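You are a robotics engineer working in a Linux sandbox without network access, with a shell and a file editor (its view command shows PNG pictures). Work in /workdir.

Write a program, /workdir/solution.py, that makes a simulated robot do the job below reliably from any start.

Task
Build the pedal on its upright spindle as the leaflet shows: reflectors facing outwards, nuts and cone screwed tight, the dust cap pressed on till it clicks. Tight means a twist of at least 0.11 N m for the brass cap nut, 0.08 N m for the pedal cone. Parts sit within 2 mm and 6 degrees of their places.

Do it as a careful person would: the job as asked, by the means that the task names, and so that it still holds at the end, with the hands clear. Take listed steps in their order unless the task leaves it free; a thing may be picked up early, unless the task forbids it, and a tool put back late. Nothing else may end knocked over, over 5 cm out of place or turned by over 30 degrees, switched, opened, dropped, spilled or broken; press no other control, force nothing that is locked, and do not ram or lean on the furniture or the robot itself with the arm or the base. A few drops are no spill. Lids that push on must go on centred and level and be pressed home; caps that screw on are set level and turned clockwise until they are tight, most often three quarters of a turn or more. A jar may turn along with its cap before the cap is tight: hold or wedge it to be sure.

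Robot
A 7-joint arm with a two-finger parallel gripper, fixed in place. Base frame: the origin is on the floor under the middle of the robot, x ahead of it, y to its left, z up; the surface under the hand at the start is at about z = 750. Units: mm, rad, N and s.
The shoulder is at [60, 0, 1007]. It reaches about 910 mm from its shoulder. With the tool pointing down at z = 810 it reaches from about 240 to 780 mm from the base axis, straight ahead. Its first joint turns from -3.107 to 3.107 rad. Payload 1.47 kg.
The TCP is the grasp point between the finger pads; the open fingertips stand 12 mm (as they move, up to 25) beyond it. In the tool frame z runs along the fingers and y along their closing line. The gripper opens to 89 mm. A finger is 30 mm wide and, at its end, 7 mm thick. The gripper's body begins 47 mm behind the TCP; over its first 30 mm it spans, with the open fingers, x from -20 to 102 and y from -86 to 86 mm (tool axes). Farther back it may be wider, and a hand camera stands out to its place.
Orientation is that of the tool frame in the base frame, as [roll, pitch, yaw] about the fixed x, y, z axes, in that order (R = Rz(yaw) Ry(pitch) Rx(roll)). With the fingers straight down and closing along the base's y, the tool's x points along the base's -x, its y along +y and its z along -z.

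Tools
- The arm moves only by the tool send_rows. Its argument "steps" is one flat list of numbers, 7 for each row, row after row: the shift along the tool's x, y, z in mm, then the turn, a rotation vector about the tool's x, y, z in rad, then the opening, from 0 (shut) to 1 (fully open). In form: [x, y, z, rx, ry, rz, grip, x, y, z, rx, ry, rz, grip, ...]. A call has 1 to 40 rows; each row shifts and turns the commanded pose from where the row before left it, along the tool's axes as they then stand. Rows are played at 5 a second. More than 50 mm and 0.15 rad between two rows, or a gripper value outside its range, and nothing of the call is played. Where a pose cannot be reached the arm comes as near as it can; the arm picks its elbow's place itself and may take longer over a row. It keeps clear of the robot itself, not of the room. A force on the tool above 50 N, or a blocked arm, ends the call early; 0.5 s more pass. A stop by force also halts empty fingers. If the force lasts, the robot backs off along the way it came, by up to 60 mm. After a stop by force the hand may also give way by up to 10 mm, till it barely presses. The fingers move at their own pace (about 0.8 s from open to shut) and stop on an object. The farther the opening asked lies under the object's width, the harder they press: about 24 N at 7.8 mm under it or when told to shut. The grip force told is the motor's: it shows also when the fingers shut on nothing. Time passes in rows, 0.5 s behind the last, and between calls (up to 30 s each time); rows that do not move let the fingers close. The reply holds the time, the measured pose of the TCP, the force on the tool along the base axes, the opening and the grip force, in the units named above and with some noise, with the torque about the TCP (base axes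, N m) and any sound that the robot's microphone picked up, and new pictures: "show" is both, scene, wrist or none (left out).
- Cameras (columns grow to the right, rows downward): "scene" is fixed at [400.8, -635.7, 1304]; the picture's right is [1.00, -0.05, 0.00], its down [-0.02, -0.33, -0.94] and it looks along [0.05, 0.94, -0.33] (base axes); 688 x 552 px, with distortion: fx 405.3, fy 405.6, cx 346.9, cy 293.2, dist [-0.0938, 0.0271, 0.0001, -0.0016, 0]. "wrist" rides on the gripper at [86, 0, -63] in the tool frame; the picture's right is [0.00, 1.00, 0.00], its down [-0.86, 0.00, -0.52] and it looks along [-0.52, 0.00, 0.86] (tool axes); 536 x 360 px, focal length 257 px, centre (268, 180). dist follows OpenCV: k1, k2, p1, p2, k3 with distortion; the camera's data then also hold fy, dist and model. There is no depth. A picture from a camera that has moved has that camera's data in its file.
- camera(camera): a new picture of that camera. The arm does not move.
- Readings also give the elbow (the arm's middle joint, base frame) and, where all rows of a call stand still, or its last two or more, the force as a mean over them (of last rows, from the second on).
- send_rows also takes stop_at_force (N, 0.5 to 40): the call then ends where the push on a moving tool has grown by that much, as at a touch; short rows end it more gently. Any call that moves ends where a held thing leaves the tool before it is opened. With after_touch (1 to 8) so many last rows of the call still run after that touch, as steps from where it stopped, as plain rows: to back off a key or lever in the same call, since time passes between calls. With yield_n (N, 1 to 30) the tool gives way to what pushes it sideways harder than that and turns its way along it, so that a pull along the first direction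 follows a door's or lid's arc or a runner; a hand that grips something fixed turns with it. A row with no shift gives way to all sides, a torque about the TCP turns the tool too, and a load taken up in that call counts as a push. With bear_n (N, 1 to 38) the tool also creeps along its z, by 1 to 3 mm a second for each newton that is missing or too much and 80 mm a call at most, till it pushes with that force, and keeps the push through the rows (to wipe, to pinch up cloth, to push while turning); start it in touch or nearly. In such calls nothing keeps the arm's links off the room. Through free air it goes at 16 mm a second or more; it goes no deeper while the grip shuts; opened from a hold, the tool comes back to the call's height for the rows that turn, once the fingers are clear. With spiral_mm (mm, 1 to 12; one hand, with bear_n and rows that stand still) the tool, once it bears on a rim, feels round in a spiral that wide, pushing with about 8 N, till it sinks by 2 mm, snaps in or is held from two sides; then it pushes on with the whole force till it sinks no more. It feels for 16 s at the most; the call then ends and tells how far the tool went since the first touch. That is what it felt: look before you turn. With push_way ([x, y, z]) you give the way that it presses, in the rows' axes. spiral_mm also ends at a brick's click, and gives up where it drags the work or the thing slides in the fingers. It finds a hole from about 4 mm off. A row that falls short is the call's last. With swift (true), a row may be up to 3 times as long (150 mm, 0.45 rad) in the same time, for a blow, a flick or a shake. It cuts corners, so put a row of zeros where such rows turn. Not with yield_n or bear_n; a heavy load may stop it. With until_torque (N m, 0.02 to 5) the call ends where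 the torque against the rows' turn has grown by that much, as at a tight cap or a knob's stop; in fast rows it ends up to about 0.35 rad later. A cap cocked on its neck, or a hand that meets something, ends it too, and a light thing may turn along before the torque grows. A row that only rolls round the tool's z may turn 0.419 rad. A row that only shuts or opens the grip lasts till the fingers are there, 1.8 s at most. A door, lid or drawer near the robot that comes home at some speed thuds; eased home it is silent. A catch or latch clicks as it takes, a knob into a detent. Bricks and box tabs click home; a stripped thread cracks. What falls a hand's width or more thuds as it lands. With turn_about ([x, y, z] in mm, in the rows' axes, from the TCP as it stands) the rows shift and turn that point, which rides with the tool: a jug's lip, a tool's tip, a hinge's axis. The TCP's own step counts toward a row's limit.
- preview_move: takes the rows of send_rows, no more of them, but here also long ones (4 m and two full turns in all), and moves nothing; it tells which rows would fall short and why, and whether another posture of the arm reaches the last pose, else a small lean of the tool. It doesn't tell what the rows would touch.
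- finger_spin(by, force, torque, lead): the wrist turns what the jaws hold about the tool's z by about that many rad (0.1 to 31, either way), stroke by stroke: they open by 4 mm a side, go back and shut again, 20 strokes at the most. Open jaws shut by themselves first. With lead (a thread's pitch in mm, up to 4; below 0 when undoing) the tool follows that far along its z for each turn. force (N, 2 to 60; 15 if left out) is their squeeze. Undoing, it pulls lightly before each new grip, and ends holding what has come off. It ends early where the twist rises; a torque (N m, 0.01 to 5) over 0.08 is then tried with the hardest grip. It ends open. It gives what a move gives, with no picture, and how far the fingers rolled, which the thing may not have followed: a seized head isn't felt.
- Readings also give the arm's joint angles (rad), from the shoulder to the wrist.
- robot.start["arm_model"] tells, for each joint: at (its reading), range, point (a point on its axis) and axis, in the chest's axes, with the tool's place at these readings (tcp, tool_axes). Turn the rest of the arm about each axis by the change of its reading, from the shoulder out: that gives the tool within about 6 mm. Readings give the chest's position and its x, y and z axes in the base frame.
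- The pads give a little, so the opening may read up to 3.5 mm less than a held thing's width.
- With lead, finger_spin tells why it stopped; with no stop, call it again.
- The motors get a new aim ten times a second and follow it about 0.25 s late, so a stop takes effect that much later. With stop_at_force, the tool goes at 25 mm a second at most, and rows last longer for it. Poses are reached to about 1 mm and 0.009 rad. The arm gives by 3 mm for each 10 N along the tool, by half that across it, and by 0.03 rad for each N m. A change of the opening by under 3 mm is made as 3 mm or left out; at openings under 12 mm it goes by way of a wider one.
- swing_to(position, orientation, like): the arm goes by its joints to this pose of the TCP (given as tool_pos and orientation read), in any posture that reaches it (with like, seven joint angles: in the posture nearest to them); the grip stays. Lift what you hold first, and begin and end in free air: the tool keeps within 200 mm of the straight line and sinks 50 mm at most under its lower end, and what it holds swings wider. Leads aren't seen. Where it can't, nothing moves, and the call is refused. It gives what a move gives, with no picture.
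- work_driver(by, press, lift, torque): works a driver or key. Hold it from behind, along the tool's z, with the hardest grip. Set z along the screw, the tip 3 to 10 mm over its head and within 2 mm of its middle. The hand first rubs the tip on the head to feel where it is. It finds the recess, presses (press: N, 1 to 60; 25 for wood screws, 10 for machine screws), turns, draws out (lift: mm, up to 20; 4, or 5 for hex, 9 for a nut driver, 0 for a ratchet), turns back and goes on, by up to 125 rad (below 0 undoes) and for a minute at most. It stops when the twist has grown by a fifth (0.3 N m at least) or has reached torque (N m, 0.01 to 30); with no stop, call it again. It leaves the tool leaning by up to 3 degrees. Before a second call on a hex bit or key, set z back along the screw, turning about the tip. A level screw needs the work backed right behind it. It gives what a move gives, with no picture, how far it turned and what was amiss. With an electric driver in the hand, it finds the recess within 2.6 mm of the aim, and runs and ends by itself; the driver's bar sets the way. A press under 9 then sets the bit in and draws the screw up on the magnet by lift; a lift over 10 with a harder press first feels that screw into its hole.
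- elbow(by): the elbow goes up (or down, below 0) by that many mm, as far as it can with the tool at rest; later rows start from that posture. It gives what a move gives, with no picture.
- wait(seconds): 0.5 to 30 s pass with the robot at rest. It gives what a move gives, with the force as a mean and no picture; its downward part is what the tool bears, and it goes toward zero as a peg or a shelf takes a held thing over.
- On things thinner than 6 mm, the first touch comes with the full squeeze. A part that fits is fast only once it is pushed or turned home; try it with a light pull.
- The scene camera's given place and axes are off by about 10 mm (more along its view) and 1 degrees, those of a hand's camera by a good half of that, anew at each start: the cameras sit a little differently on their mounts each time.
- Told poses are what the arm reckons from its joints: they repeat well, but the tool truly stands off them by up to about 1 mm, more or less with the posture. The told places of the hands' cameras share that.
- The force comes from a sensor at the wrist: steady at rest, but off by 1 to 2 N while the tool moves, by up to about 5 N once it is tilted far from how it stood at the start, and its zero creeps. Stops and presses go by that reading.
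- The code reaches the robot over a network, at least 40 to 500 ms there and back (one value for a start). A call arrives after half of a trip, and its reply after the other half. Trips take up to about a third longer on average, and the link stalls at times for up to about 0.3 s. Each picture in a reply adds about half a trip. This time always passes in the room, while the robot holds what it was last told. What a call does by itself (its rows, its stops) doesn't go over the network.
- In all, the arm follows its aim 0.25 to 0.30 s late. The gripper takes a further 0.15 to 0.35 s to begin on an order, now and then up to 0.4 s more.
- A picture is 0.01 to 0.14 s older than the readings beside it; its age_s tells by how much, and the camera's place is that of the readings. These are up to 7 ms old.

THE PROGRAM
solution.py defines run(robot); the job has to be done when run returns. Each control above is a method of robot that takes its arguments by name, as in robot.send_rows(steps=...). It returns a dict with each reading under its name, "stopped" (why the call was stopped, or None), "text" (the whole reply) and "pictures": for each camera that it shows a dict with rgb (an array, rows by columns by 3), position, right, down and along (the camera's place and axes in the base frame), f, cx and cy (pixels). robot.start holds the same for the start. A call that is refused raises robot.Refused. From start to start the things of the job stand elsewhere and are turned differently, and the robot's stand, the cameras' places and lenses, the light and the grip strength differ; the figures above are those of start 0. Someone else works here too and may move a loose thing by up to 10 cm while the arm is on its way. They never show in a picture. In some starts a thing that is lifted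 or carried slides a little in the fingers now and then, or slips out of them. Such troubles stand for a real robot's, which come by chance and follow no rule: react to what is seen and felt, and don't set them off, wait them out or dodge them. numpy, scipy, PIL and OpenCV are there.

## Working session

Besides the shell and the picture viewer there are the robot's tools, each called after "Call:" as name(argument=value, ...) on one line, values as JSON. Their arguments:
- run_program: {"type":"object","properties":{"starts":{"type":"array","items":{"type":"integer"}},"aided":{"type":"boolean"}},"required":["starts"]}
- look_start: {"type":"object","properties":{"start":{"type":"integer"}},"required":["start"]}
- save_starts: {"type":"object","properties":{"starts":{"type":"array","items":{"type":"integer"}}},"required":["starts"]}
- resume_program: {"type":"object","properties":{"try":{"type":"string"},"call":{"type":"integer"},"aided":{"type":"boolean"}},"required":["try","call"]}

Start 0 reads:
clock: 0.0
tool_pos: [365.8, 283.3, 1119.4]
orientation: [-3.142, 0.0, -3.141]
contact_force: [0.0, 0.0, 0.0]
ft_torque: [0.0, 0.0, 0.0]
opening: 88.8
gripper_force: 0.0
joint angles: [0.705, -0.194, 0.037, 1.81, 0.007, 1.525, -2.4]
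elbow: [55.0, -2.0, 1305.0]
chest position: [0.0, -0.1, 1007.0]
chest axes: [[1.0, 0.0, 0.0], [0.0, 1.0, 0.0], [0.0, 0.0, 1.0]]
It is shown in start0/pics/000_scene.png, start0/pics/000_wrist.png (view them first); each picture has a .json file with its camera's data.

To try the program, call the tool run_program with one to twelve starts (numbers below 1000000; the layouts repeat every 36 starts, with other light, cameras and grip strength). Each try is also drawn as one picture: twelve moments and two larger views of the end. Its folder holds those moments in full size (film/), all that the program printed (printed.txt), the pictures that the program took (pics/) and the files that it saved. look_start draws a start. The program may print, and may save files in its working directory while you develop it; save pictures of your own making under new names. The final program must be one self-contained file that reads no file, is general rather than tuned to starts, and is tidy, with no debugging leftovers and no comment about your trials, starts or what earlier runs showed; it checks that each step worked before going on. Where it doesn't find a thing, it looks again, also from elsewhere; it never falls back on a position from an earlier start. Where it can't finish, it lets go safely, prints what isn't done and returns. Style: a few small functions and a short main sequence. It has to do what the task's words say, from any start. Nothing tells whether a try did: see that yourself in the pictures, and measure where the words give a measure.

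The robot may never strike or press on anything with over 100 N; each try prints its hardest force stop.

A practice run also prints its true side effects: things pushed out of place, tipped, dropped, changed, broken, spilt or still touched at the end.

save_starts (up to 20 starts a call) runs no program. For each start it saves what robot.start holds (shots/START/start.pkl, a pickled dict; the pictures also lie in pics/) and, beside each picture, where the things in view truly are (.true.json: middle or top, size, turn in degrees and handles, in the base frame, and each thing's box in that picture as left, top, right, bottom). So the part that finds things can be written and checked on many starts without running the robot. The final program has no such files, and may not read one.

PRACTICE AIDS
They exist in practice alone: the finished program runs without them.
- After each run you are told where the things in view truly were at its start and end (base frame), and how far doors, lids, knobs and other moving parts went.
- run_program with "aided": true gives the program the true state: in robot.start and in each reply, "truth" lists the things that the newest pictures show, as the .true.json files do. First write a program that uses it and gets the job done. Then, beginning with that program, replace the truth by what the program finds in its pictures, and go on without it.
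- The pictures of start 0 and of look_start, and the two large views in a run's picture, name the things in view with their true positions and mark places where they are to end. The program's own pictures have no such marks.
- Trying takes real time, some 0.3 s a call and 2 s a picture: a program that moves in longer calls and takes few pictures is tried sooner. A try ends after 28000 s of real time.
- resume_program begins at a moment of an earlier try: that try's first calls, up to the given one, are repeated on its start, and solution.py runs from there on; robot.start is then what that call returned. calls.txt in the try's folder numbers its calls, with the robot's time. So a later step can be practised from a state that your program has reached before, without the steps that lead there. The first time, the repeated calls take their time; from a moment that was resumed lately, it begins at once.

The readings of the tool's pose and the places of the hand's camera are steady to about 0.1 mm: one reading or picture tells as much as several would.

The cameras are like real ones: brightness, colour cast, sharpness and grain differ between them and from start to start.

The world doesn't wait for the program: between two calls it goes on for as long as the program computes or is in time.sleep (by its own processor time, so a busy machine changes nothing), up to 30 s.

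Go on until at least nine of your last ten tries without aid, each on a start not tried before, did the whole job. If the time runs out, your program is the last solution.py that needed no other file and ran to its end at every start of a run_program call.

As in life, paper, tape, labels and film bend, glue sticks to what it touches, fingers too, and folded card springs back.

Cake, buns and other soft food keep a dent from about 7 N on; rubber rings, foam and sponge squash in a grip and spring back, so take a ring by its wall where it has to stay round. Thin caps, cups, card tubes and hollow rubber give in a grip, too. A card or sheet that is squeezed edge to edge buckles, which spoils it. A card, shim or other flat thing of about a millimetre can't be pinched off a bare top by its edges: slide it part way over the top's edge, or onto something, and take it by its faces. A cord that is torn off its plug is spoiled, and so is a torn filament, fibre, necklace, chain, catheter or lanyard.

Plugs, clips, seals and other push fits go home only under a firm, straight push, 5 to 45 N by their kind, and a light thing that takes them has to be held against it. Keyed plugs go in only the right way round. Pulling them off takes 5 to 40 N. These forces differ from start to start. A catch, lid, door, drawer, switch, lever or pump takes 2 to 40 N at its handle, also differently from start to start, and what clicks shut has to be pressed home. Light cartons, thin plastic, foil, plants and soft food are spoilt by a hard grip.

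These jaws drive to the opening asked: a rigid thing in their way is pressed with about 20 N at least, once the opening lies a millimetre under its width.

```bash
cd /workdir; ls -laR . | head -50; cat start0/pics/*.json; nproc; free -g; python3 -V
```

```text
.:
total 16
drwxr-xr-x  4 agent agent 4096 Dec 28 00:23 .
drwxr-xr-x 22 root  root  4096 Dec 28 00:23 ..
drwxr-xr-x  2 agent agent 4096 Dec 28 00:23 pics
drwxr-xr-x  3 agent agent 4096 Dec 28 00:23 start0

./pics:
total 8
drwxr-xr-x 2 agent agent 4096 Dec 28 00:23 .
drwxr-xr-x 4 agent agent 4096 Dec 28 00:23 ..

./start0:
total 12
drwxr-xr-x 3 agent agent 4096 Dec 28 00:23 .
drwxr-xr-x 4 agent agent 4096 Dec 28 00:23 ..
drwxr-xr-x 2 agent agent 4096 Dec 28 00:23 pics

./start0/pics:
total 872
drwxr-xr-x 2 agent agent   4096 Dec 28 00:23 .
drwxr-xr-x 3 agent agent   4096 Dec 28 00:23 ..
-rw-r--r-- 1 agent agent    275 Jan  1  1970 000_scene.json
-rw-r--r-- 1 agent agent 553549 Jan  1  1970 000_scene.png
-rw-r--r-- 1 agent agent    193 Jan  1  1970 000_wrist.json
-rw-r--r-- 1 agent agent 316169 Jan  1  1970 000_wrist.png
{"position": [400.8, -635.7, 1304.0], "right": [0.9985, -0.0548, 0.0], "down": [-0.0182, -0.3323, -0.943], "along": [0.0517, 0.9416, -0.3328], "f": 405.3, "cx": 346.9, "cy": 293.2, "fy": 405.6, "dist": [-0.0938, 0.0271, 0.0001, -0.0016, 0], "model": "radial", "age_s": 0.024}{"position": [279.8, 283.2, 1182.7], "right": [0.0012, 1.0, 0.0003], "down": [0.8558, -0.0011, 0.5174], "along": [0.5174, -0.0004, -0.8558], "f": 257.4, "cx": 268.0, "cy": 180.0, "age_s": 0.03}2
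               total        used        free      shared  buff/cache   available
Mem:               3           0           3           0           0           3
Swap:              0           0           0
Python 3.13.15
```

View /workdir/start0/pics/000_scene.png

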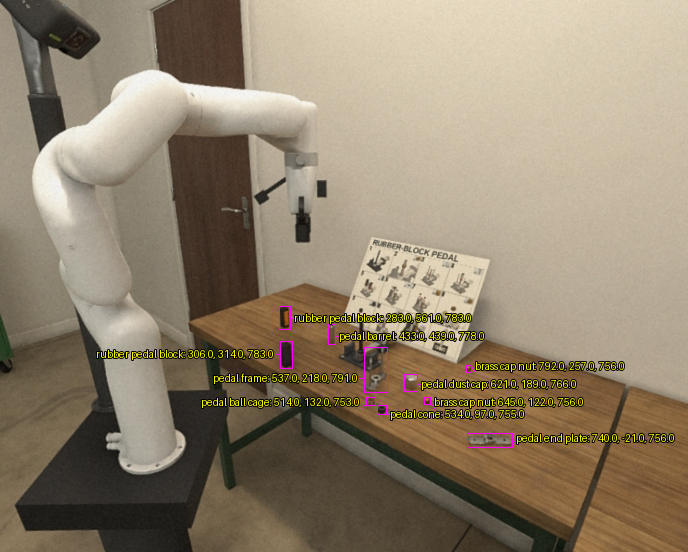

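View /workdir/start0/pics/000_wrist.png

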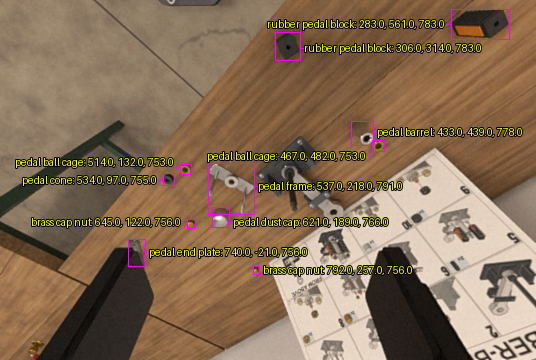

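Call:
save_starts(starts=[0,1,2,3,4,5,6,7,8,9,10,11])

```text
shots/0: start.pkl, pics/000_scene.true.json, pics/000_wrist.true.json
shots/1: start.pkl, pics/000_scene.true.json, pics/000_wrist.true.json
shots/2: start.pkl, pics/000_scene.true.json, pics/000_wrist.true.json
shots/3: start.pkl, pics/000_scene.true.json, pics/000_wrist.true.json
shots/4: start.pkl, pics/000_scene.true.json, pics/000_wrist.true.json
shots/5: start.pkl, pics/000_scene.true.json, pics/000_wrist.true.json
shots/6: start.pkl, pics/000_scene.true.json, pics/000_wrist.true.json
shots/7: start.pkl, pics/000_scene.true.json, pics/000_wrist.true.json
shots/8: start.pkl, pics/000_scene.true.json, pics/000_wrist.true.json
shots/9: start.pkl, pics/000_scene.true.json, pics/000_wrist.true.json
shots/10: start.pkl, pics/000_scene.true.json, pics/000_wrist.true.json
shots/11: start.pkl, pics/000_scene.true.json, pics/000_wrist.true.json
```

```bash
cd /workdir; ls -R shots/0; cat shots/0/pics/000_scene.true.json; echo; cat shots/0/pics/000_wrist.true.json; python3 -c "
import pickle
d=pickle.load(open('shots/0/start.pkl','rb'))
for k,v in d.items():
    if k=='pictures':
        for c,p in v.items(): print(c,{a:(b if a!='rgb' else b.shape) for a,b in p.items()})
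    else: print(k,':',v)
"; pip list 2>/dev/null; which gcc g++ cc
```

```text
shots/0:
pics
start.pkl

shots/0/pics:
000_scene.json
000_scene.png
000_scene.true.json
000_wrist.json
000_wrist.png
000_wrist.true.json
{"time_s": 0.0, "things": [{"name": "pedal ball cage", "centre": [514.0, 132.0, 753.0], "size": [19.0, 19.0, 7.0], "yaw": 32.0, "tilt": 0, "foot_top_z": [750.0, 757.0], "box": [366, 397, 375, 405]}, {"name": "pedal frame", "centre": [537.0, 218.0, 791.0], "size": [88.0, 25.0, 83.0], "yaw": 55.0, "tilt": 0, "foot_top_z": [750.0, 833.0], "box": [364, 347, 387, 392]}, {"name": "pedal barrel", "centre": [433.0, 439.0, 778.0], "size": [19.0, 19.0, 57.0], "yaw": -7.0, "tilt": 0, "foot_top_z": [750.0, 807.0], "box": [328, 324, 335, 344]}, {"name": "rubber pedal block", "centre": [283.0, 561.0, 783.0], "size": [23.0, 24.0, 66.0], "yaw": -47.0, "tilt": 0, "foot_top_z": [750.0, 816.0], "box": [279, 306, 290, 329]}, {"name": "rubber pedal block", "centre": [306.0, 314.0, 783.0], "size": [23.0, 24.0, 66.0], "yaw": 121.0, "tilt": 0, "foot_top_z": [750.0, 816.0], "box": [280, 341, 292, 368]}, {"name": "pedal end plate", "centre": [740.0, -21.0, 756.0], "size": [88.0, 25.0, 12.0], "yaw": 174.0, "tilt": 0, "foot_top_z": [750.0, 763.0], "box": [467, 433, 512, 447]}, {"name": "pedal ball cage", "centre": [467.0, 482.0, 753.0], "size": [19.0, 19.0, 7.0], "yaw": 6.0, "tilt": 0, "foot_top_z": [750.0, 757.0]}, {"name": "brass cap nut", "centre": [645.0, 122.0, 756.0], "size": [15.0, 15.0, 13.0], "yaw": -169.0, "tilt": 0, "foot_top_z": [750.0, 763.0], "box": [424, 397, 430, 404]}, {"name": "brass cap nut", "centre": [792.0, 257.0, 756.0], "size": [15.0, 15.0, 13.0], "yaw": 107.0, "tilt": 0, "foot_top_z": [750.0, 763.0], "box": [466, 365, 471, 372]}, {"name": "pedal cone", "centre":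 [534.0, 97.0, 755.0], "size": [19.0, 18.0, 11.0], "yaw": 41.0, "tilt": 0, "foot_top_z": [750.0, 761.0], "box": [377, 405, 386, 414]}, {"name": "pedal dust cap", "centre": [621.0, 189.0, 766.0], "size": [31.0, 31.0, 32.0], "yaw": 52.0, "tilt": 0, "foot_top_z": [750.0, 781.0], "box": [404, 374, 417, 391]}]}
{"time_s": 0.0, "things": [{"name": "pedal ball cage", "centre": [514.0, 132.0, 753.0], "size": [19.0, 19.0, 7.0], "yaw": 32.0, "tilt": 0, "foot_top_z": [750.0, 757.0], "box": [180, 164, 191, 174]}, {"name": "pedal frame", "centre": [537.0, 218.0, 791.0], "size": [88.0, 25.0, 83.0], "yaw": 55.0, "tilt": 0, "foot_top_z": [750.0, 833.0], "box": [208, 163, 254, 214]}, {"name": "pedal barrel", "centre": [433.0, 439.0, 778.0], "size": [19.0, 19.0, 57.0], "yaw": -7.0, "tilt": 0, "foot_top_z": [750.0, 807.0], "box": [351, 121, 373, 145]}, {"name": "rubber pedal block", "centre": [283.0, 561.0, 783.0], "size": [23.0, 24.0, 66.0], "yaw": -47.0, "tilt": 0, "foot_top_z": [750.0, 816.0], "box": [451, 9, 509, 39]}, {"name": "rubber pedal block", "centre": [306.0, 314.0, 783.0], "size": [23.0, 24.0, 66.0], "yaw": 121.0, "tilt": 0, "foot_top_z": [750.0, 816.0], "box": [275, 32, 300, 60]}, {"name": "pedal end plate", "centre": [740.0, -21.0, 756.0], "size": [88.0, 25.0, 12.0], "yaw": 174.0, "tilt": 0, "foot_top_z": [750.0, 763.0], "box": [128, 239, 145, 266]}, {"name": "pedal ball cage", "centre": [467.0, 482.0, 753.0], "size": [19.0, 19.0, 7.0], "yaw": 6.0, "tilt": 0, "foot_top_z": [750.0, 757.0], "box": [372, 140, 384, 151]}, {"name": "brass cap nut", "centre": [645.0, 122.0, 756.0], "size": [15.0, 15.0, 13.0], "yaw": -169.0, "tilt": 0, "foot_top_z": [750.0, 763.0], "box": [187, 219, 195, 228]}, {"name": "brass cap nut", "centre": [792.0, 257.0, 756.0], "size": [15.0, 15.0, 13.0], "yaw":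 107.0, "tilt": 0, "foot_top_z": [750.0, 763.0], "box": [253, 266, 259, 274]}, {"name": "pedal cone", "centre": [534.0, 97.0, 755.0], "size": [19.0, 18.0, 11.0], "yaw": 41.0, "tilt": 0, "foot_top_z": [750.0, 761.0], "box": [163, 173, 174, 185]}, {"name": "pedal dust cap", "centre": [621.0, 189.0, 766.0], "size": [31.0, 31.0, 32.0], "yaw": 52.0, "tilt": 0, "foot_top_z": [750.0, 781.0], "box": [212, 207, 229, 227]}]}stopped : None
text : clock: 0.0
tool_pos: [365.8, 283.3, 1119.4]
orientation: [-3.142, 0.0, -3.141]
contact_force: [0.0, 0.0, 0.0]
ft_torque: [0.0, 0.0, 0.0]
opening: 88.8
gripper_force: 0.0
joint angles: [0.705, -0.194, 0.037, 1.81, 0.007, 1.525, -2.4]
elbow: [55.0, -2.0, 1305.0]
chest position: [0.0, -0.1, 1007.0]
chest axes: [[1.0, 0.0, 0.0], [0.0, 1.0, 0.0], [0.0, 0.0, 1.0]]
clock : 0.0
tool_pos : [365.8, 283.3, 1119.4]
orientation : [-3.142, 0.0, -3.141]
contact_force : [0.0, 0.0, 0.0]
ft_torque : [0.0, 0.0, 0.0]
opening : 88.8
gripper_force : 0.0
joint angles : [0.705, -0.194, 0.037, 1.81, 0.007, 1.525, -2.4]
elbow : [55.0, -2.0, 1305.0]
chest position : [0.0, -0.1, 1007.0]
chest axes : [[1.0, 0.0, 0.0], [0.0, 1.0, 0.0], [0.0, 0.0, 1.0]]
scene {'position': array([ 400.8, -635.7, 1304. ]), 'right': array([ 0.9985, -0.0548,  0.    ]), 'down': array([-0.0182, -0.3323, -0.943 ]), 'along': array([ 0.0517,  0.9416, -0.3328]), 'f': 405.3, 'cx': 346.9, 'cy': 293.2, 'fy': 405.6, 'dist': array([-0.0938,  0.0271,  0.0001, -0.0016,  0.    ]), 'model': 'radial', 'age_s': 0.024, 'rgb': (552, 688, 3)}
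wrist {'position': array([ 279.8,  283.2, 1182.7]), 'right': array([1.2e-03, 1.0e+00, 3.0e-04]), 'down': array([ 0.8558, -0.0011,  0.5174]), 'along': array([ 5.174e-01, -4.000e-04, -8.558e-01]), 'f': 257.4, 'cx': 268.0, 'cy': 180.0, 'age_s': 0.03, 'rgb': (360, 536, 3)}
arm_model : {'at': [0.70529, -0.19373, 0.03665, 1.81026, 0.00716, 1.52507, -2.4], 'range': [[-3.05433, 3.05433], [-2.02458, 2.05949], [-3.05433, 3.05433], [-0.05236, 3.15905], [-3.05433, 3.05433], [-1.65806, 3.10669], [-3.05433, 3.05433]], 'point': [[60.0, 0.0, 0.0], [60.0, 0.0, 0.0], [17.1, -36.6, 287.5], [55.0, -1.7, 297.6], [309.7, 232.0, 359.3], [309.7, 232.0, 359.3], [365.8, 283.3, 262.3]], 'axis': [[0.0, 0.0, 1.0], [-0.6483, 0.7614, 0.0], [-0.1466, -0.1248, 0.9813], [-0.6752, 0.7376, -0.007], [0.7371, 0.6743, -0.0458], [-0.675, 0.7378, 0.0001], [-0.0001, 0.0, -1.0]], 'slides': [False, False, False, False, False, False, False], 'tcp': [365.7, 283.3, 112.5], 'tool_axes': [[-1.0, 0.0007, 0.0001], [0.0007, 1.0, 0.0], [-0.0001, 0.0, -1.0]]}which: no gcc in (/usr/local/sbin:/usr/local/bin:/usr/sbin:/usr/bin:/sbin:/bin)
which: no g++ in (/usr/local/sbin:/usr/local/bin:/usr/sbin:/usr/bin:/sbin:/bin)
which: no cc in (/usr/local/sbin:/usr/local/bin:/usr/sbin:/usr/bin:/sbin:/bin)
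```

View /workdir/pics/scenes0.png

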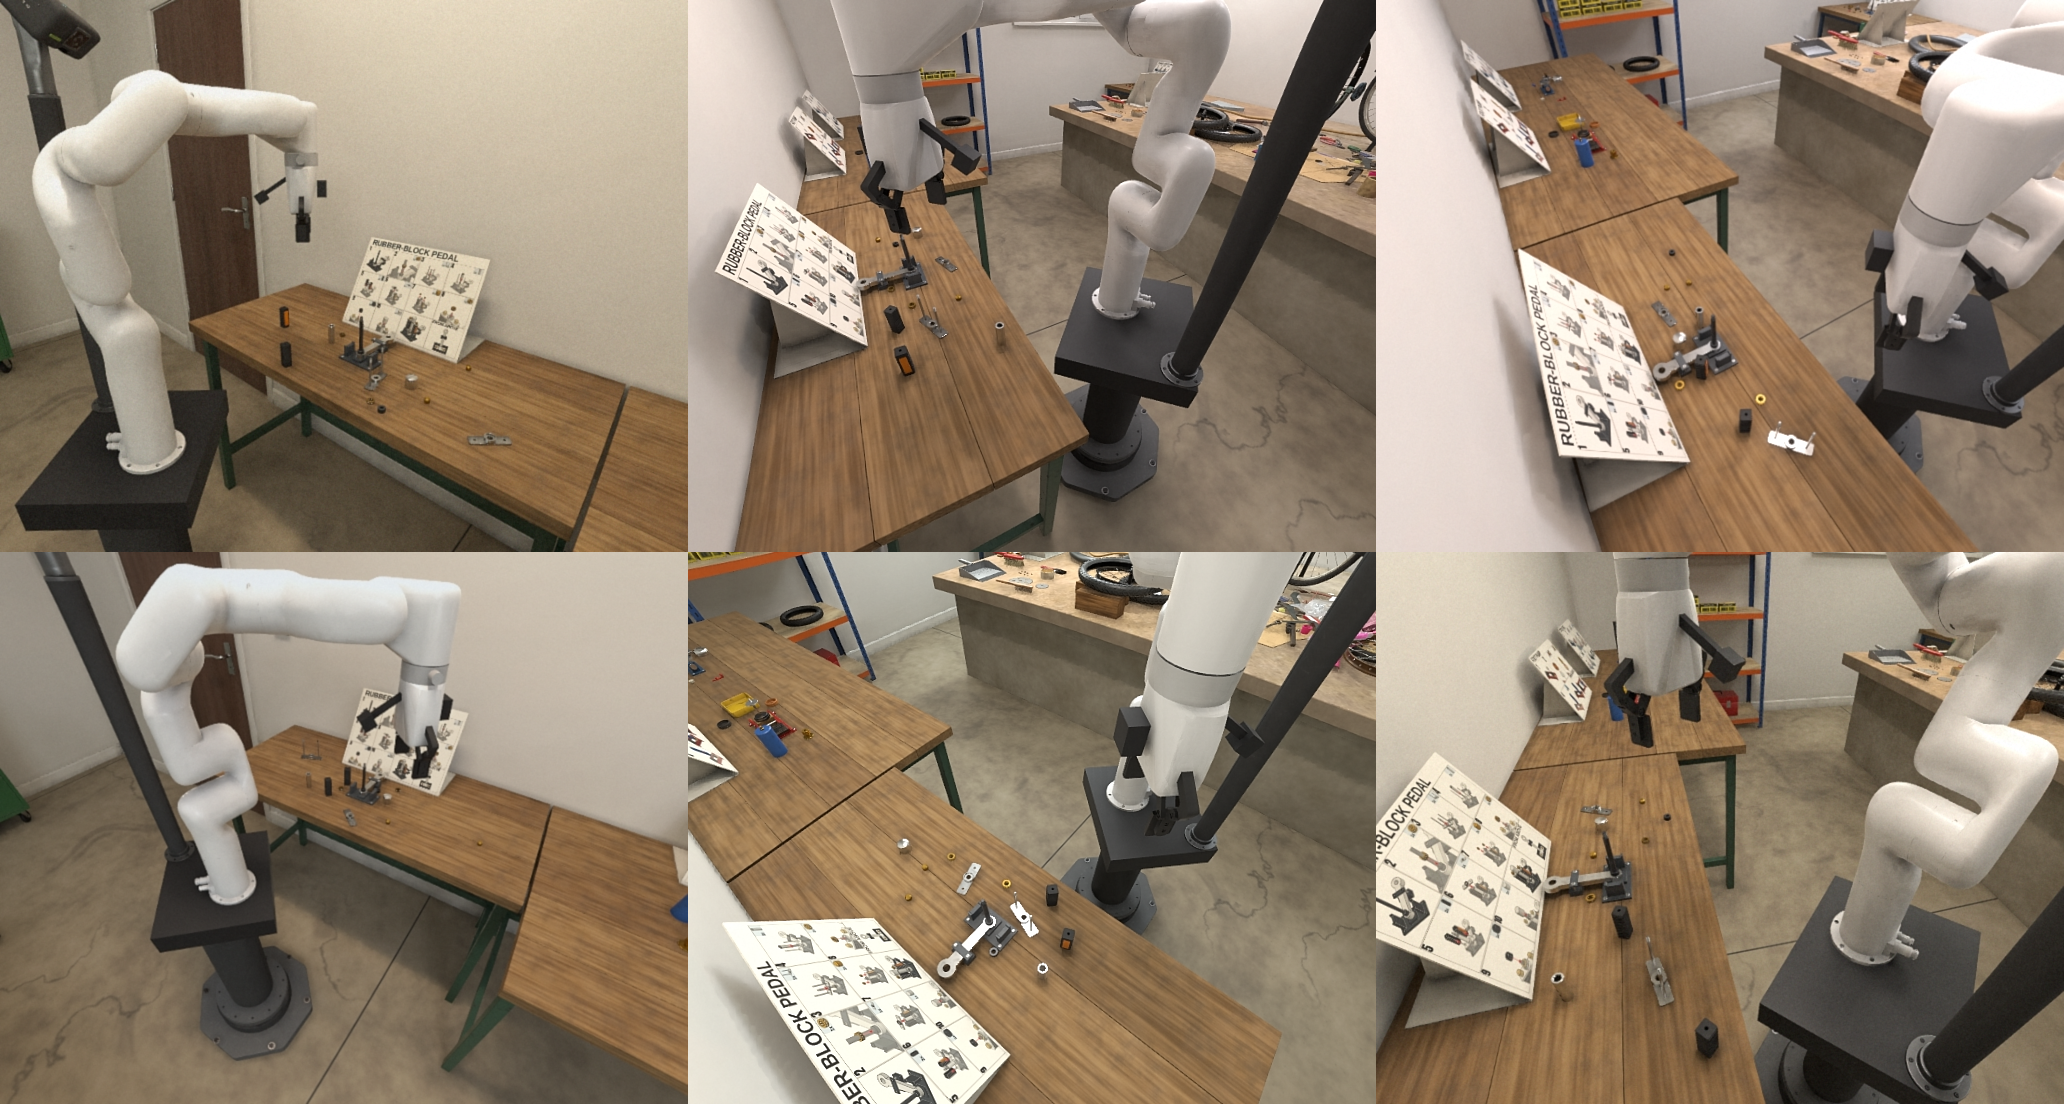

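View /workdir/pics/wrists.png

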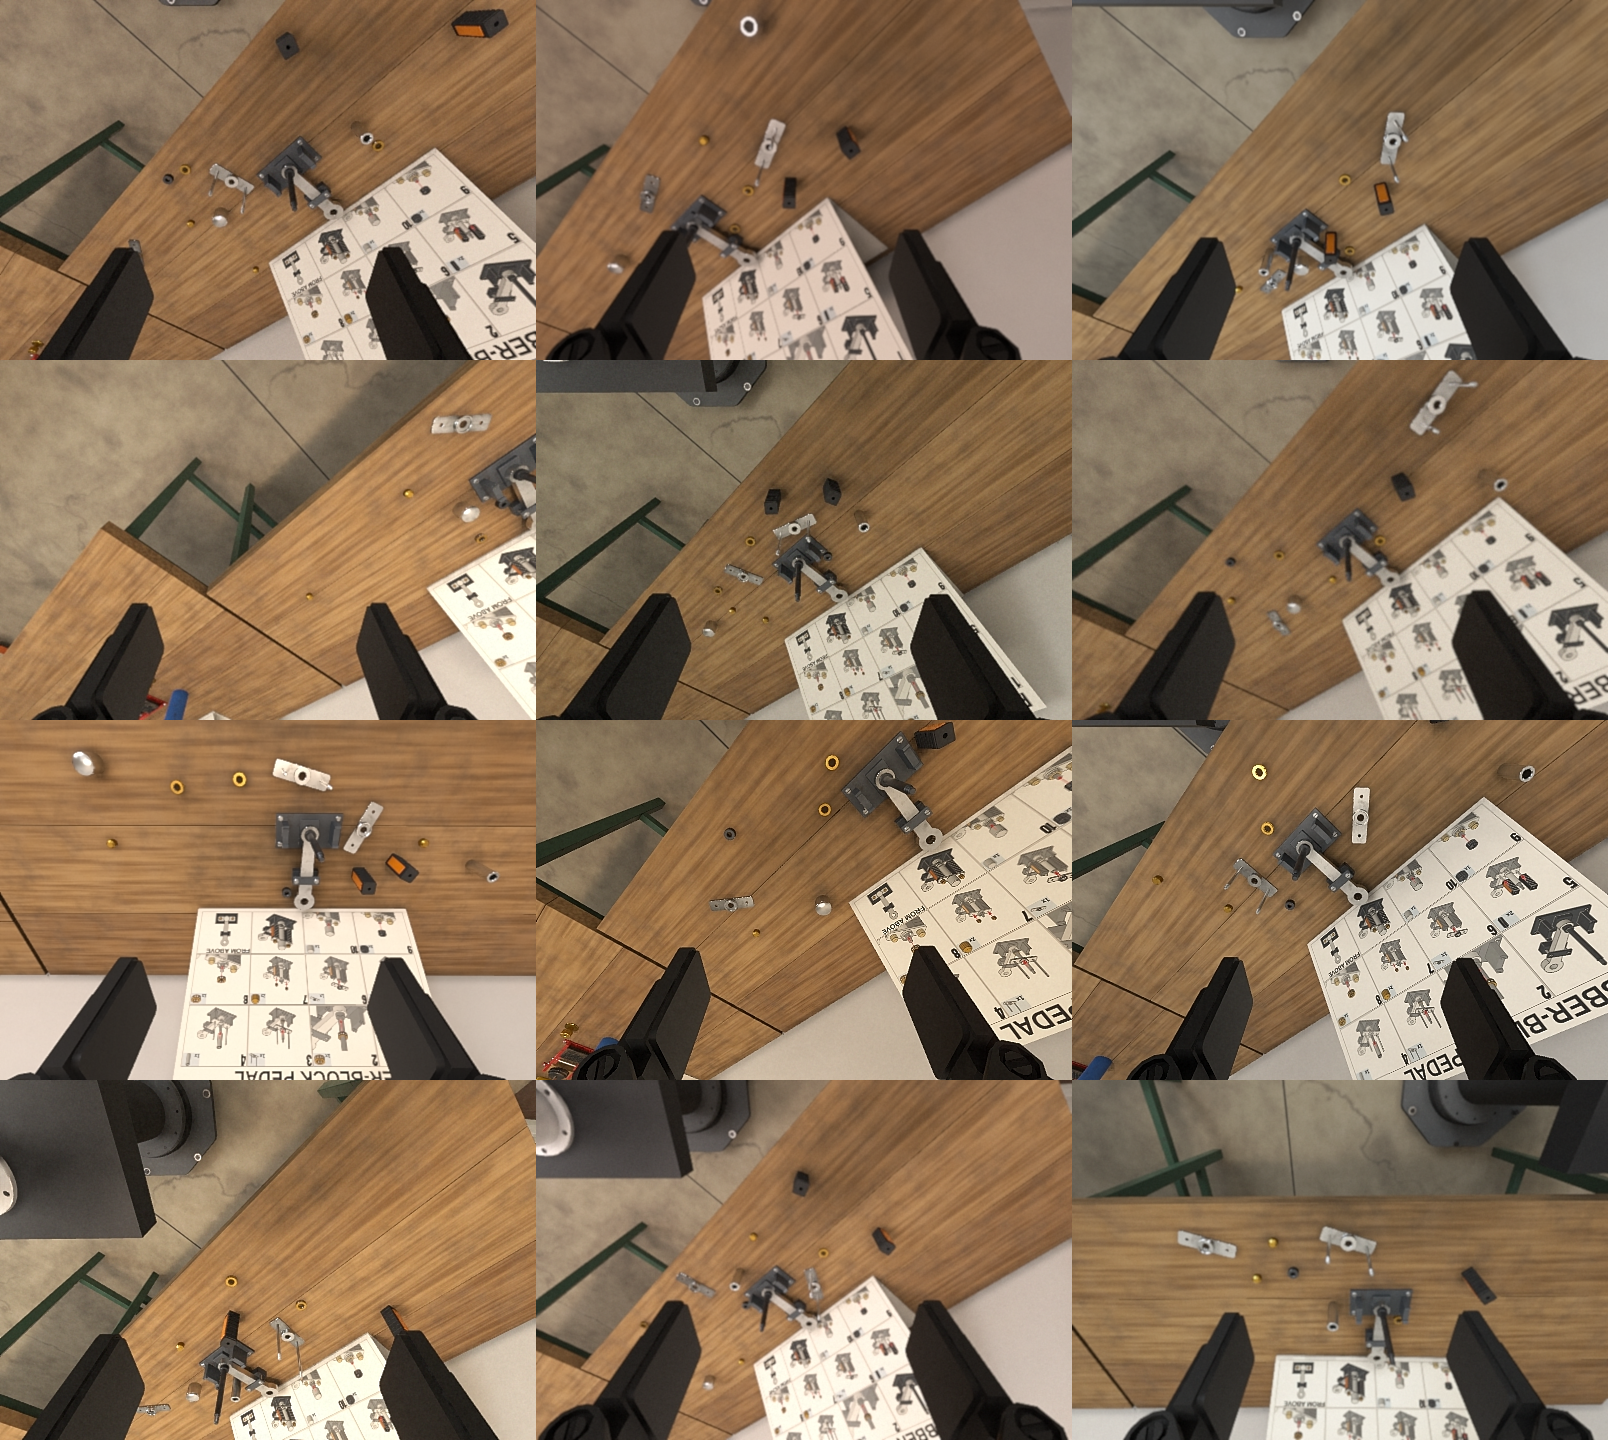

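Call:
save_starts(starts=[12,13,14,15,16,17,18,19,20,21,22,23,24,25,26,27,28,29,30,31])

```text
shots/12: start.pkl, pics/000_scene.true.json, pics/000_wrist.true.json
shots/13: start.pkl, pics/000_scene.true.json, pics/000_wrist.true.json
shots/14: start.pkl, pics/000_scene.true.json, pics/000_wrist.true.json
shots/15: start.pkl, pics/000_scene.true.json, pics/000_wrist.true.json
shots/16: start.pkl, pics/000_scene.true.json, pics/000_wrist.true.json
shots/17: start.pkl, pics/000_scene.true.json, pics/000_wrist.true.json
shots/18: start.pkl, pics/000_scene.true.json, pics/000_wrist.true.json
shots/19: start.pkl, pics/000_scene.true.json, pics/000_wrist.true.json
shots/20: start.pkl, pics/000_scene.true.json, pics/000_wrist.true.json
shots/21: start.pkl, pics/000_scene.true.json, pics/000_wrist.true.json
shots/22: start.pkl, pics/000_scene.true.json, pics/000_wrist.true.json
shots/23: start.pkl, pics/000_scene.true.json, pics/000_wrist.true.json
shots/24: start.pkl, pics/000_scene.true.json, pics/000_wrist.true.json
shots/25: start.pkl, pics/000_scene.true.json, pics/000_wrist.true.json
shots/26: start.pkl, pics/000_scene.true.json, pics/000_wrist.true.json
shots/27: start.pkl, pics/000_scene.true.json, pics/000_wrist.true.json
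shots/28: start.pkl, pics/000_scene.true.json, pics/000_wrist.true.json
shots/29: start.pkl, pics/000_scene.true.json, pics/000_wrist.true.json
shots/30: start.pkl, pics/000_scene.true.json, pics/000_wrist.true.json
shots/31: start.pkl, pics/000_scene.true.json, pics/000_wrist.true.json
```

Call:
save_starts(starts=[32,33,34,35,36,37,72])

```text
shots/32: start.pkl, pics/000_scene.true.json, pics/000_wrist.true.json
shots/33: start.pkl, pics/000_scene.true.json, pics/000_wrist.true.json
shots/34: start.pkl, pics/000_scene.true.json, pics/000_wrist.true.json
shots/35: start.pkl, pics/000_scene.true.json, pics/000_wrist.true.json
shots/36: start.pkl, pics/000_scene.true.json, pics/000_wrist.true.json
shots/37: start.pkl, pics/000_scene.true.json, pics/000_wrist.true.json
shots/72: start.pkl, pics/000_scene.true.json, pics/000_wrist.true.json
```

Call:
look_start(start=6)

```text
clock: 0.0
tool_pos: [397.3, -151.9, 1135.6]
orientation: [3.142, 0.0, 3.141]
contact_force: [0.0, 0.0, 0.0]
ft_torque: [0.0, 0.0, 0.0]
opening: 88.8
gripper_force: 0.1
joint angles: [-0.635, -0.344, 0.166, 1.897, 0.056, 1.585, 2.663]
elbow: [25.1, 37.0, 1300.0]
chest position: [-0.0, 0.1, 1006.8]
chest axes: [[1.0, 0.0, 0.0], [0.0, 1.0, 0.0], [0.0, 0.0, 1.0]]
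pictures: runs/004_start6/pics/000_scene.png, runs/004_start6/pics/000_wrist.png
```

```bash
cd /workdir; cat > lay.py <<'E'
import json,pickle,numpy as np,glob
for i in list(range(38))+[72]:
    d=pickle.load(open(f'shots/{i}/start.pkl','rb'))
    th={}
    for c in ('scene','wrist'):
        for t in json.load(open(f'shots/{i}/pics/000_{c}.true.json'))['things']:
            th[(t['name'],tuple(t['centre']))]=t
    print(i,d['tool_pos'],d['orientation'][2],'j',d['joint angles'],'f',d['pictures']['wrist']['f'],'chest',d['chest position'],len(th), d['pictures']['scene']['position'])
    print('    ',' '.join(f"{k[0].split()[-1]}({k[1][0]:.0f},{k[1][1]:.0f},{t['foot_top_z'][0]:.0f}|{np.hypot(*k[1][:2]):.0f}{'' if t['tilt']==0 else ' T%s'%t['tilt']})" for k,t in sorted(th.items())))
E
python3 lay.py
```

```text
0 [365.8, 283.3, 1119.4] -3.141 j [0.705, -0.194, 0.037, 1.81, 0.007, 1.525, -2.4] f 257.4 chest [0.0, -0.1, 1007.0] 11 [ 400.8 -635.7 1304. ]
     nut(645,122,750|656) nut(792,257,750|833) cage(467,482,750|671) cage(514,132,750|531) barrel(433,439,750|617) cone(534,97,750|543) cap(621,189,750|649) plate(740,-21,750|740) frame(537,218,750|580) block(283,561,750|628) block(306,314,750|438)
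1 [368.8, 279.6, 1083.7] -3.142 j [0.707, -0.209, 0.026, 1.929, 0.005, 1.422, -2.41] f 257.4 chest [0.0, -0.2, 1007.0] 10 [  53.6  639.2 1299. ]
     nut(445,125,750|462) cage(544,185,750|575) cage(636,149,750|653) barrel(284,223,750|361) cone(765,-42,750|766) cap(728,-114,750|737) plate(555,0,750|555) frame(454,230,750|509) block(436,355,750|562) block(529,263,750|591)
2 [268.8, 303.1, 1084.8] 3.142 j [0.951, -0.374, 0.012, 2.073, 0.005, 1.44, -2.178] f 257.4 chest [0.1, -0.1, 1007.1] 11 [ 402.6  640.4 1457.7]
     nut(667,36,750|668) nut(717,67,750|720) cage(419,311,750|522) cage(592,323,750|674) barrel(598,155,750|618) cone(751,-64,750|754) cap(626,221,750|664) plate(695,148,750|711) frame(345,386,750|518) block(438,376,750|577) block(553,285,750|622)
3 [474.9, -96.0, 1129.6] -3.14 j [-0.953, -0.201, 0.634, 1.742, 0.119, 1.562, 2.81] f 257.4 chest [0.1, 0.1, 1007.1] 10 [ 222.5 -639.3 1458.7]
     nut(551,163,750|575) nut(801,6,750|801) cage(646,336,750|728) barrel(329,425,750|537) cone(570,342,750|665) cap(583,274,750|644) plate(436,214,750|486) frame(369,643,750|741) block(391,362,750|533) block(473,417,750|631)
4 [232.3, 372.3, 1154.5] -3.14 j [1.131, -0.188, 0.005, 1.702, 0.0, 1.628, -2.007] f 257.4 chest [0.1, 0.1, 1007.1] 11 [ 399.   641.4 1456.6]
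     nut(632,194,750|661) nut(665,273,750|719) cage(432,260,750|504) cage(567,168,750|591) barrel(372,479,750|606) cone(469,422,750|631) cap(687,130,750|699) plate(522,235,750|572) frame(398,353,750|532) block(313,420,750|524) block(331,316,750|458)
5 [367.7, 134.8, 1125.4] -3.14 j [1.201, -0.567, -0.538, 2.012, -0.279, 1.627, -2.426] f 257.4 chest [-0.2, -0.2, 1007.2] 11 [  56.1  490.1 1299.4]
     nut(651,120,750|662) nut(711,-110,750|719) cage(554,214,750|594) cage(587,12,750|587) barrel(423,380,750|569) cone(603,-89,750|610) cap(715,33,750|716) plate(791,-13,750|791) frame(317,277,750|421) block(190,320,750|372) block(433,237,750|494)
6 [397.3, -151.9, 1135.6] 3.141 j [-0.635, -0.344, 0.166, 1.897, 0.056, 1.585, 2.663] f 257.4 chest [-0.0, 0.1, 1006.8] 12 [ 405.3 -490.3 1452.4]
     nut(460,124,750|476) nut(462,-424,750|627) cage(359,-194,750|408) cage(370,-293,750|472) barrel(502,226,750|551) cone(559,-113,750|570) cap(337,-416,750|535) plate(436,13,750|436) frame(353,-97,750|366) leaflet(694,-80,750|699) block(494,81,750|501) block(519,20,750|519)
7 [408.3, 203.7, 1119.7] -3.142 j [1.176, -0.288, -0.534, 1.854, -0.147, 1.536, -2.477] f 257.4 chest [0.1, -0.0, 1006.8] 12 [ 405.7 -490.9 1458.5]
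     nut(241,340,750|417) nut(668,105,750|676) cage(347,248,750|427) cage(414,240,750|479) barrel(70,516,750|521) cone(454,81,750|461) cap(593,244,750|641) plate(596,62,750|599) frame(225,436,750|491) leaflet(525,517,750|737) block(207,614,750|648) block(314,379,750|492)
8 [275.0, 422.1, 1110.7] -3.14 j [1.091, -0.005, 0.009, 1.634, 0.0, 1.511, -2.044] f 257.4 chest [-0.1, 0.0, 1007.2] 12 [ 396.5 -635.6 1306.1]
     nut(401,82,750|409) nut(463,198,750|504) cage(221,298,750|371) cage(305,298,750|426) barrel(218,662,750|697) cone(454,321,750|556) cap(652,151,750|669) plate(286,451,750|534) frame(398,263,750|477) leaflet(472,563,750|735) block(83,424,750|432) block(147,548,750|567)
9 [60.5, 411.3, 1063.0] -3.138 j [1.559, -0.232, 0.009, 2.009, 0.002, 1.363, -1.578] f 257.4 chest [-0.1, 0.0, 1007.2] 11 [ 397.   498.6 1454.2]
     nut(399,237,750|464) nut(659,26,750|660) cage(240,352,750|426) cage(295,474,750|558) barrel(500,345,750|607) cone(533,302,750|613) cap(541,244,750|593) plate(627,125,750|639) frame(368,452,750|583) block(315,639,750|712) block(323,347,750|474)
10 [124.4, 436.2, 1154.1] -3.141 j [1.393, -0.084, 0.03, 1.597, 0.002, 1.63, -1.719] f 257.4 chest [0.0, -0.1, 1007.1] 11 [ 402.3 -635.6 1305.2]
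     nut(274,338,750|435) nut(658,266,750|710) cage(312,479,750|572) cage(518,41,750|520) barrel(360,299,750|468) cone(453,303,750|545) cap(738,164,750|756) plate(397,195,750|442) frame(395,462,750|608) block(161,434,750|463) block(268,589,750|647)
11 [161.6, -449.2, 1048.7] -3.142 j [-1.333, -0.065, -0.016, 1.878, 0.002, 1.328, 1.792] f 257.4 chest [-0.0, -0.1, 1007.1] 11 [ 399.9 -643.5 1455.3]
     nut(263,-559,750|618) nut(332,-596,750|682) cage(433,-341,750|551) cage(583,-108,750|593) barrel(397,-467,750|613) cone(320,-533,750|622) cap(479,-695,750|844) plate(267,-665,750|717) frame(262,-440,750|512) block(289,29,750|290) block(329,-230,750|401)
12 [401.8, -229.7, 1069.7] -3.14 j [-0.717, -0.23, 0.11, 1.988, 0.024, 1.382, 2.525] f 257.4 chest [0.1, 0.1, 1006.9] 12 [  60.8  492.9 1301.2]
     nut(379,-488,750|618) nut(438,-33,750|439) cage(365,-395,750|538) cage(527,-295,750|604) barrel(321,-231,750|395) cone(402,-308,750|506) cap(494,-509,750|709) plate(453,-384,750|594) frame(526,-154,750|548) leaflet(693,-151,750|709) block(325,-71,750|333) block(347,171,750|387)
13 [385.4, 70.2, 1133.9] -3.14 j [1.407, -0.747, -0.719, 1.969, -0.473, 1.756, -2.402] f 257.4 chest [0.0, 0.1, 1007.1] 11 [  52.7  492.4 1456.2]
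     nut(405,356,750|539) nut(671,19,750|671) cage(318,396,750|508) cage(543,280,750|611) barrel(127,584,750|598) cone(577,134,750|592) cap(332,258,750|420) plate(436,71,750|442) frame(466,209,750|511) block(233,462,750|517) block(262,320,750|414)
14 [341.2, 156.0, 1094.5] -3.142 j [1.11, -0.593, -0.424, 2.155, -0.232, 1.539, -2.382] f 257.4 chest [-0.0, 0.0, 1006.8] 11 [ 222.5  491.2 1297.1]
     nut(215,327,750|391) nut(670,82,750|675) cage(107,437,750|450) cage(529,235,750|579) barrel(225,367,750|430) cone(757,137,750|769) cap(685,143,750|700) plate(341,189,750|390) frame(354,378,750|518) block(176,477,750|508) block(214,422,750|473)
15 [194.4, 416.1, 1114.8] -3.142 j [1.246, -0.127, 0.01, 1.758, 0.002, 1.513, -1.885] f 257.4 chest [0.0, 0.1, 1007.0] 11 [ 395.4  500.1 1454.6]
     nut(468,508,750|691) nut(713,455,750|846) cage(165,572,750|595) cage(482,339,750|589) barrel(359,627,750|723) cone(578,351,750|676) cap(586,237,750|632) plate(449,259,750|518) frame(544,390,750|669) block(291,472,750|554) block(361,498,750|615)
16 [352.3, -300.5, 1107.3] -3.142 j [-0.354, -0.209, -0.389, 1.843, -0.079, 1.494, 2.412] f 257.4 chest [-0.0, -0.0, 1007.0] 12 [ 220.1 -640.6 1297.2]
     nut(311,-388,750|497) nut(362,-424,750|558) cage(128,-329,750|353) cage(302,-480,750|567) barrel(375,-257,750|455) cone(225,-478,750|528) cap(19,-580,750|580) plate(292,-286,750|409) frame(418,-26,750|419) leaflet(433,-537,750|690) block(322,-196,750|377) block(441,-261,750|512)
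17 [366.9, 241.9, 1114.2] 3.14 j [0.782, -0.284, -0.094, 1.911, -0.026, 1.515, -2.447] f 257.4 chest [0.1, -0.1, 1006.9] 11 [  58.4 -641.7 1459.5]
     nut(475,-2,750|475) nut(613,-168,750|636) cage(452,-273,750|528) cage(489,150,750|511) barrel(622,-90,750|628) cone(495,-381,750|625) cap(517,-226,750|564) plate(767,-430,750|879) frame(468,-90,750|477) block(525,6,750|525) block(548,-50,750|550)
18 [449.9, 212.8, 1152.1] 3.142 j [0.496, -0.075, 0.005, 1.592, 0.0, 1.625, -2.642] f 257.4 chest [0.1, -0.2, 1007.1] 11 [ 227.9  628.8 1290.9]
     nut(463,234,750|519) nut(631,161,750|651) cage(465,160,750|492) cage(567,346,750|664) barrel(540,442,750|698) cone(523,158,750|546) cap(718,129,750|729) plate(716,239,750|755) frame(359,455,750|580) block(410,307,750|512) block(434,533,750|687)
19 [204.8, 374.6, 1139.8] 3.141 j [1.201, -0.23, 0.002, 1.787, -0.002, 1.587, -1.939] f 257.4 chest [-0.1, 0.2, 1006.9] 11 [ 395.3 -636.2 1465. ]
     nut(359,329,750|487) nut(560,110,750|571) cage(78,517,750|523) cage(254,316,750|405) barrel(140,549,750|567) cone(593,184,750|621) cap(524,281,750|595) plate(444,244,750|507) frame(308,379,750|488) block(176,629,750|653) block(188,423,750|463)
20 [140.3, 338.6, 1096.8] -3.14 j [1.325, -0.435, 0.01, 2.089, 0.003, 1.487, -1.81] f 257.4 chest [-0.1, -0.0, 1007.0] 11 [ 403.6 -637.8 1460.9]
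     nut(362,-69,750|369) nut(413,143,750|437) cage(497,645,750|814) cage(556,176,750|583) barrel(363,568,750|674) cone(497,155,750|521) cap(361,23,750|362) plate(548,16,750|548) frame(389,331,750|511) block(543,485,750|728) block(554,331,750|645)
21 [220.9, 295.7, 1124.3] -3.141 j [1.063, -0.456, 0.007, 2.025, 0.003, 1.571, -2.073] f 257.4 chest [0.1, -0.0, 1007.3] 11 [ 401.1  496.1 1454.5]
     nut(455,216,750|504) nut(556,48,750|558) cage(321,248,750|406) cage(658,223,750|695) barrel(369,274,750|460) cone(613,171,750|636) cap(555,284,750|623) plate(701,169,750|721) frame(224,392,750|451) block(386,597,750|711) block(453,434,750|627)
22 [77.0, 492.9, 1074.4] -3.141 j [1.534, 0.049, 0.002, 1.676, -0.002, 1.417, -1.604] f 257.4 chest [0.0, -0.2, 1007.0] 11 [ 396.1  646.9 1454.7]
     nut(496,340,750|601) nut(571,319,750|654) cage(271,481,750|552) cage(402,496,750|638) barrel(236,648,750|690) cone(694,130,750|706) cap(662,223,750|699) plate(598,135,750|613) frame(355,578,750|678) block(283,534,750|604) block(440,288,750|526)
23 [371.6, 275.9, 1128.3] -3.14 j [0.764, -0.192, -0.035, 1.784, -0.009, 1.55, -2.41] f 257.4 chest [-0.0, -0.1, 1006.9] 12 [  59.9 -641.1 1461.8]
     nut(577,24,750|577) nut(732,167,750|751) cage(451,252,750|517) cage(592,198,750|624) barrel(389,410,750|565) cone(474,212,750|519) cap(554,152,750|574) plate(517,361,750|631) frame(642,253,750|690) leaflet(663,440,750|796) block(300,472,750|559) block(306,297,750|426)
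24 [386.6, -61.1, 1144.2] -3.141 j [-1.583, -0.855, 0.759, 1.915, 0.576, 1.871, 2.304] f 257.4 chest [-0.1, 0.1, 1007.1] 11 [  60.  -489.5 1464.8]
     nut(475,397,750|619) nut(667,114,750|677) cage(583,12,750|583) cage(671,244,750|714) barrel(330,311,750|453) cone(501,97,750|510) cap(600,257,750|653) plate(837,132,750|847) frame(393,596,750|714) block(370,288,750|469) block(433,450,750|624)
25 [362.5, 45.6, 1142.6] -3.142 j [1.407, -0.86, -0.668, 1.99, -0.511, 1.852, -2.367] f 257.4 chest [0.0, 0.0, 1007.0] 11 [ 227.2 -488.6 1302.2]
     nut(468,104,750|479) nut(613,165,750|635) cage(331,265,750|424) cage(452,435,750|627) barrel(363,509,750|625) cone(715,48,750|717) cap(507,49,750|509) plate(633,252,750|681) frame(228,378,750|441) block(225,629,750|668) block(467,231,750|521)
26 [386.5, -12.0, 1063.6] 3.142 j [1.278, -0.96, -0.805, 2.192, -0.637, 1.698, -2.496] f 257.4 chest [0.1, -0.0, 1007.0] 11 [ 219.8  639.7 1298. ]
     nut(395,414,750|572) nut(632,190,750|660) cage(418,158,750|447) cage(677,100,750|684) barrel(204,544,750|581) cone(478,173,750|508) cap(603,278,750|664) plate(330,252,750|415) frame(314,417,750|522) block(143,422,750|446) block(447,382,750|588)
27 [51.3, 468.2, 1136.0] -3.14 j [1.56, -0.005, 0.028, 1.56, 0.0, 1.587, -1.553] f 257.4 chest [0.1, 0.1, 1007.0] 11 [ 218.   496.4 1454.5]
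     nut(358,443,750|570) nut(565,95,750|573) cage(191,574,750|605) cage(214,370,750|427) barrel(307,574,750|651) cone(643,194,750|672) cap(588,166,750|611) plate(523,255,750|582) frame(490,136,750|509) block(299,443,750|534) block(386,197,750|433)
28 [442.8, -151.5, 1114.6] -3.141 j [-0.824, -0.234, 0.384, 1.843, 0.086, 1.515, 2.686] f 257.4 chest [0.1, -0.0, 1007.0] 11 [ 221.4  489.7 1458.1]
     nut(531,-50,750|533) nut(682,-199,750|710) cage(574,-22,750|574) cage(690,-443,750|820) barrel(753,-1,750|753) cone(705,-48,750|707) cap(709,-263,750|756) plate(611,-389,750|724) frame(752,-152,750|767) block(609,177,750|634) block(621,36,750|622)
29 [418.4, 196.9, 1060.6] 3.136 j [1.187, -0.293, -0.592, 2.018, -0.164, 1.372, -2.487] f 257.4 chest [-0.0, -0.0, 1007.0] 12 [  53.7  638.2 1300.5]
     nut(468,92,750|477) nut(520,78,750|526) cage(491,276,750|563) cage(607,196,750|638) barrel(306,471,750|562) cone(620,16,750|620) cap(719,137,750|732) plate(635,-86,750|641) frame(359,198,750|410) leaflet(689,363,750|779) block(245,275,750|368) block(360,354,750|505)
30 [135.1, 473.4, 1048.7] 3.14 j [1.4, 0.0, 0.012, 1.806, 0.0, 1.335, -1.726] f 257.4 chest [-0.1, -0.2, 1006.9] 11 [ 404.8 -487.3 1462.5]
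     nut(548,250,750|602) nut(745,290,750|799) cage(248,622,750|670) cage(554,356,750|659) barrel(345,315,750|467) cone(317,233,750|393) cap(471,182,750|505) plate(657,218,750|692) frame(414,412,750|584) block(222,476,750|525) block(345,504,750|611)
31 [277.7, 394.1, 1079.9] 3.141 j [1.045, -0.098, 0.021, 1.826, 0.002, 1.414, -2.077] f 257.4 chest [0.0, 0.0, 1007.0] 12 [ 220.5 -486.6 1302.1]
     nut(466,132,750|484) nut(654,139,750|669) cage(400,460,750|610) cage(498,395,750|636) barrel(384,323,750|502) cone(740,286,750|793) cap(460,221,750|510) plate(629,46,750|631) frame(347,227,750|415) leaflet(554,550,750|781) block(229,400,750|461) block(277,552,750|618)
32 [357.8, 396.4, 1092.3] -3.141 j [0.918, 0.065, 0.009, 1.606, -0.002, 1.471, -2.215] f 257.4 chest [0.0, -0.0, 1007.1] 12 [ 394.4 -636.2 1466.3]
     nut(276,339,750|437) nut(351,329,750|481) cage(375,443,750|580) cage(450,452,750|638) barrel(166,510,750|536) cone(424,283,750|510) cap(514,285,750|588) plate(480,208,750|523) frame(595,325,750|678) leaflet(631,557,750|842) block(244,682,750|724) block(403,574,750|701)
33 [370.1, 278.1, 1091.6] -3.142 j [0.698, -0.208, 0.03, 1.906, 0.005, 1.443, -2.416] f 257.4 chest [0.0, 0.0, 1007.0] 12 [ 397.8 -489.9 1458.1]
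     nut(493,175,750|523) nut(689,29,750|690) cage(540,217,750|582) cage(654,228,750|693) barrel(382,391,750|547) cone(581,146,750|599) cap(518,102,750|528) plate(574,31,750|575) frame(450,368,750|581) leaflet(642,467,750|794) block(353,483,750|598) block(382,171,750|419)
34 [126.6, 338.1, 1119.6] 3.141 j [1.37, -0.433, 0.005, 2.021, 0.002, 1.553, -1.766] f 257.4 chest [-0.2, 0.2, 1007.0] 11 [ 224.2  494.6 1455.6]
     nut(346,323,750|473) nut(540,131,750|556) cage(598,242,750|645) cage(709,53,750|711) barrel(403,151,750|430) cone(482,60,750|486) cap(467,127,750|484) plate(623,109,750|632) frame(543,209,750|582) block(285,539,750|610) block(422,262,750|497)
35 [435.0, -90.0, 1156.1] 3.142 j [-0.724, -0.297, 0.389, 1.775, 0.112, 1.641, 2.798] f 257.4 chest [-0.1, 0.1, 1006.9] 11 [  60.8  646.5 1459.1]
     nut(448,190,750|487) nut(448,250,750|513) cage(379,273,750|467) cage(682,195,750|709) barrel(563,389,750|684) cone(833,114,750|841) cap(766,148,750|780) plate(908,22,750|908) frame(213,542,750|582) block(285,370,750|467) block(356,492,750|607)
36 [391.2, -21.3, 1104.0] -3.141 j [1.4, -0.991, -0.792, 2.042, -0.668, 1.848, -2.463] f 257.4 chest [0.1, -0.0, 1007.1] 10 [ 407.1 -640.5 1459.6]
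     nut(645,122,750|656) cage(467,482,750|671) cage(514,132,750|531) barrel(433,439,750|617) cone(534,97,750|543) cap(621,189,750|649) plate(740,-21,750|740) frame(537,218,750|580) block(283,561,750|628) block(306,314,750|438)
37 [421.2, -35.1, 1138.4] 3.141 j [-1.557, -0.803, 0.855, 1.859, 0.595, 1.829, 2.429] f 257.4 chest [0.0, -0.1, 1007.0] 11 [  61.   496.3 1459.4]
     nut(445,125,750|462) nut(840,-46,750|841) cage(544,185,750|575) cage(636,149,750|653) barrel(284,223,750|361) cone(765,-42,750|766) cap(728,-114,750|737) plate(555,0,750|555) frame(454,230,750|509) block(436,355,750|562) block(529,263,750|591)
72 [189.7, 391.7, 1092.4] -3.142 j [1.243, -0.22, 0.007, 1.915, 0.002, 1.447, -1.892] f 257.4 chest [-0.1, 0.2, 1007.0] 11 [ 406.8 -489.1 1301.1]
     nut(645,122,750|656) nut(792,257,750|833) cage(467,482,750|671) cage(514,132,750|531) barrel(433,439,750|617) cone(534,97,750|543) cap(621,189,750|649) plate(740,-21,750|740) frame(537,218,750|580) block(283,561,750|628) block(306,314,750|438)
```

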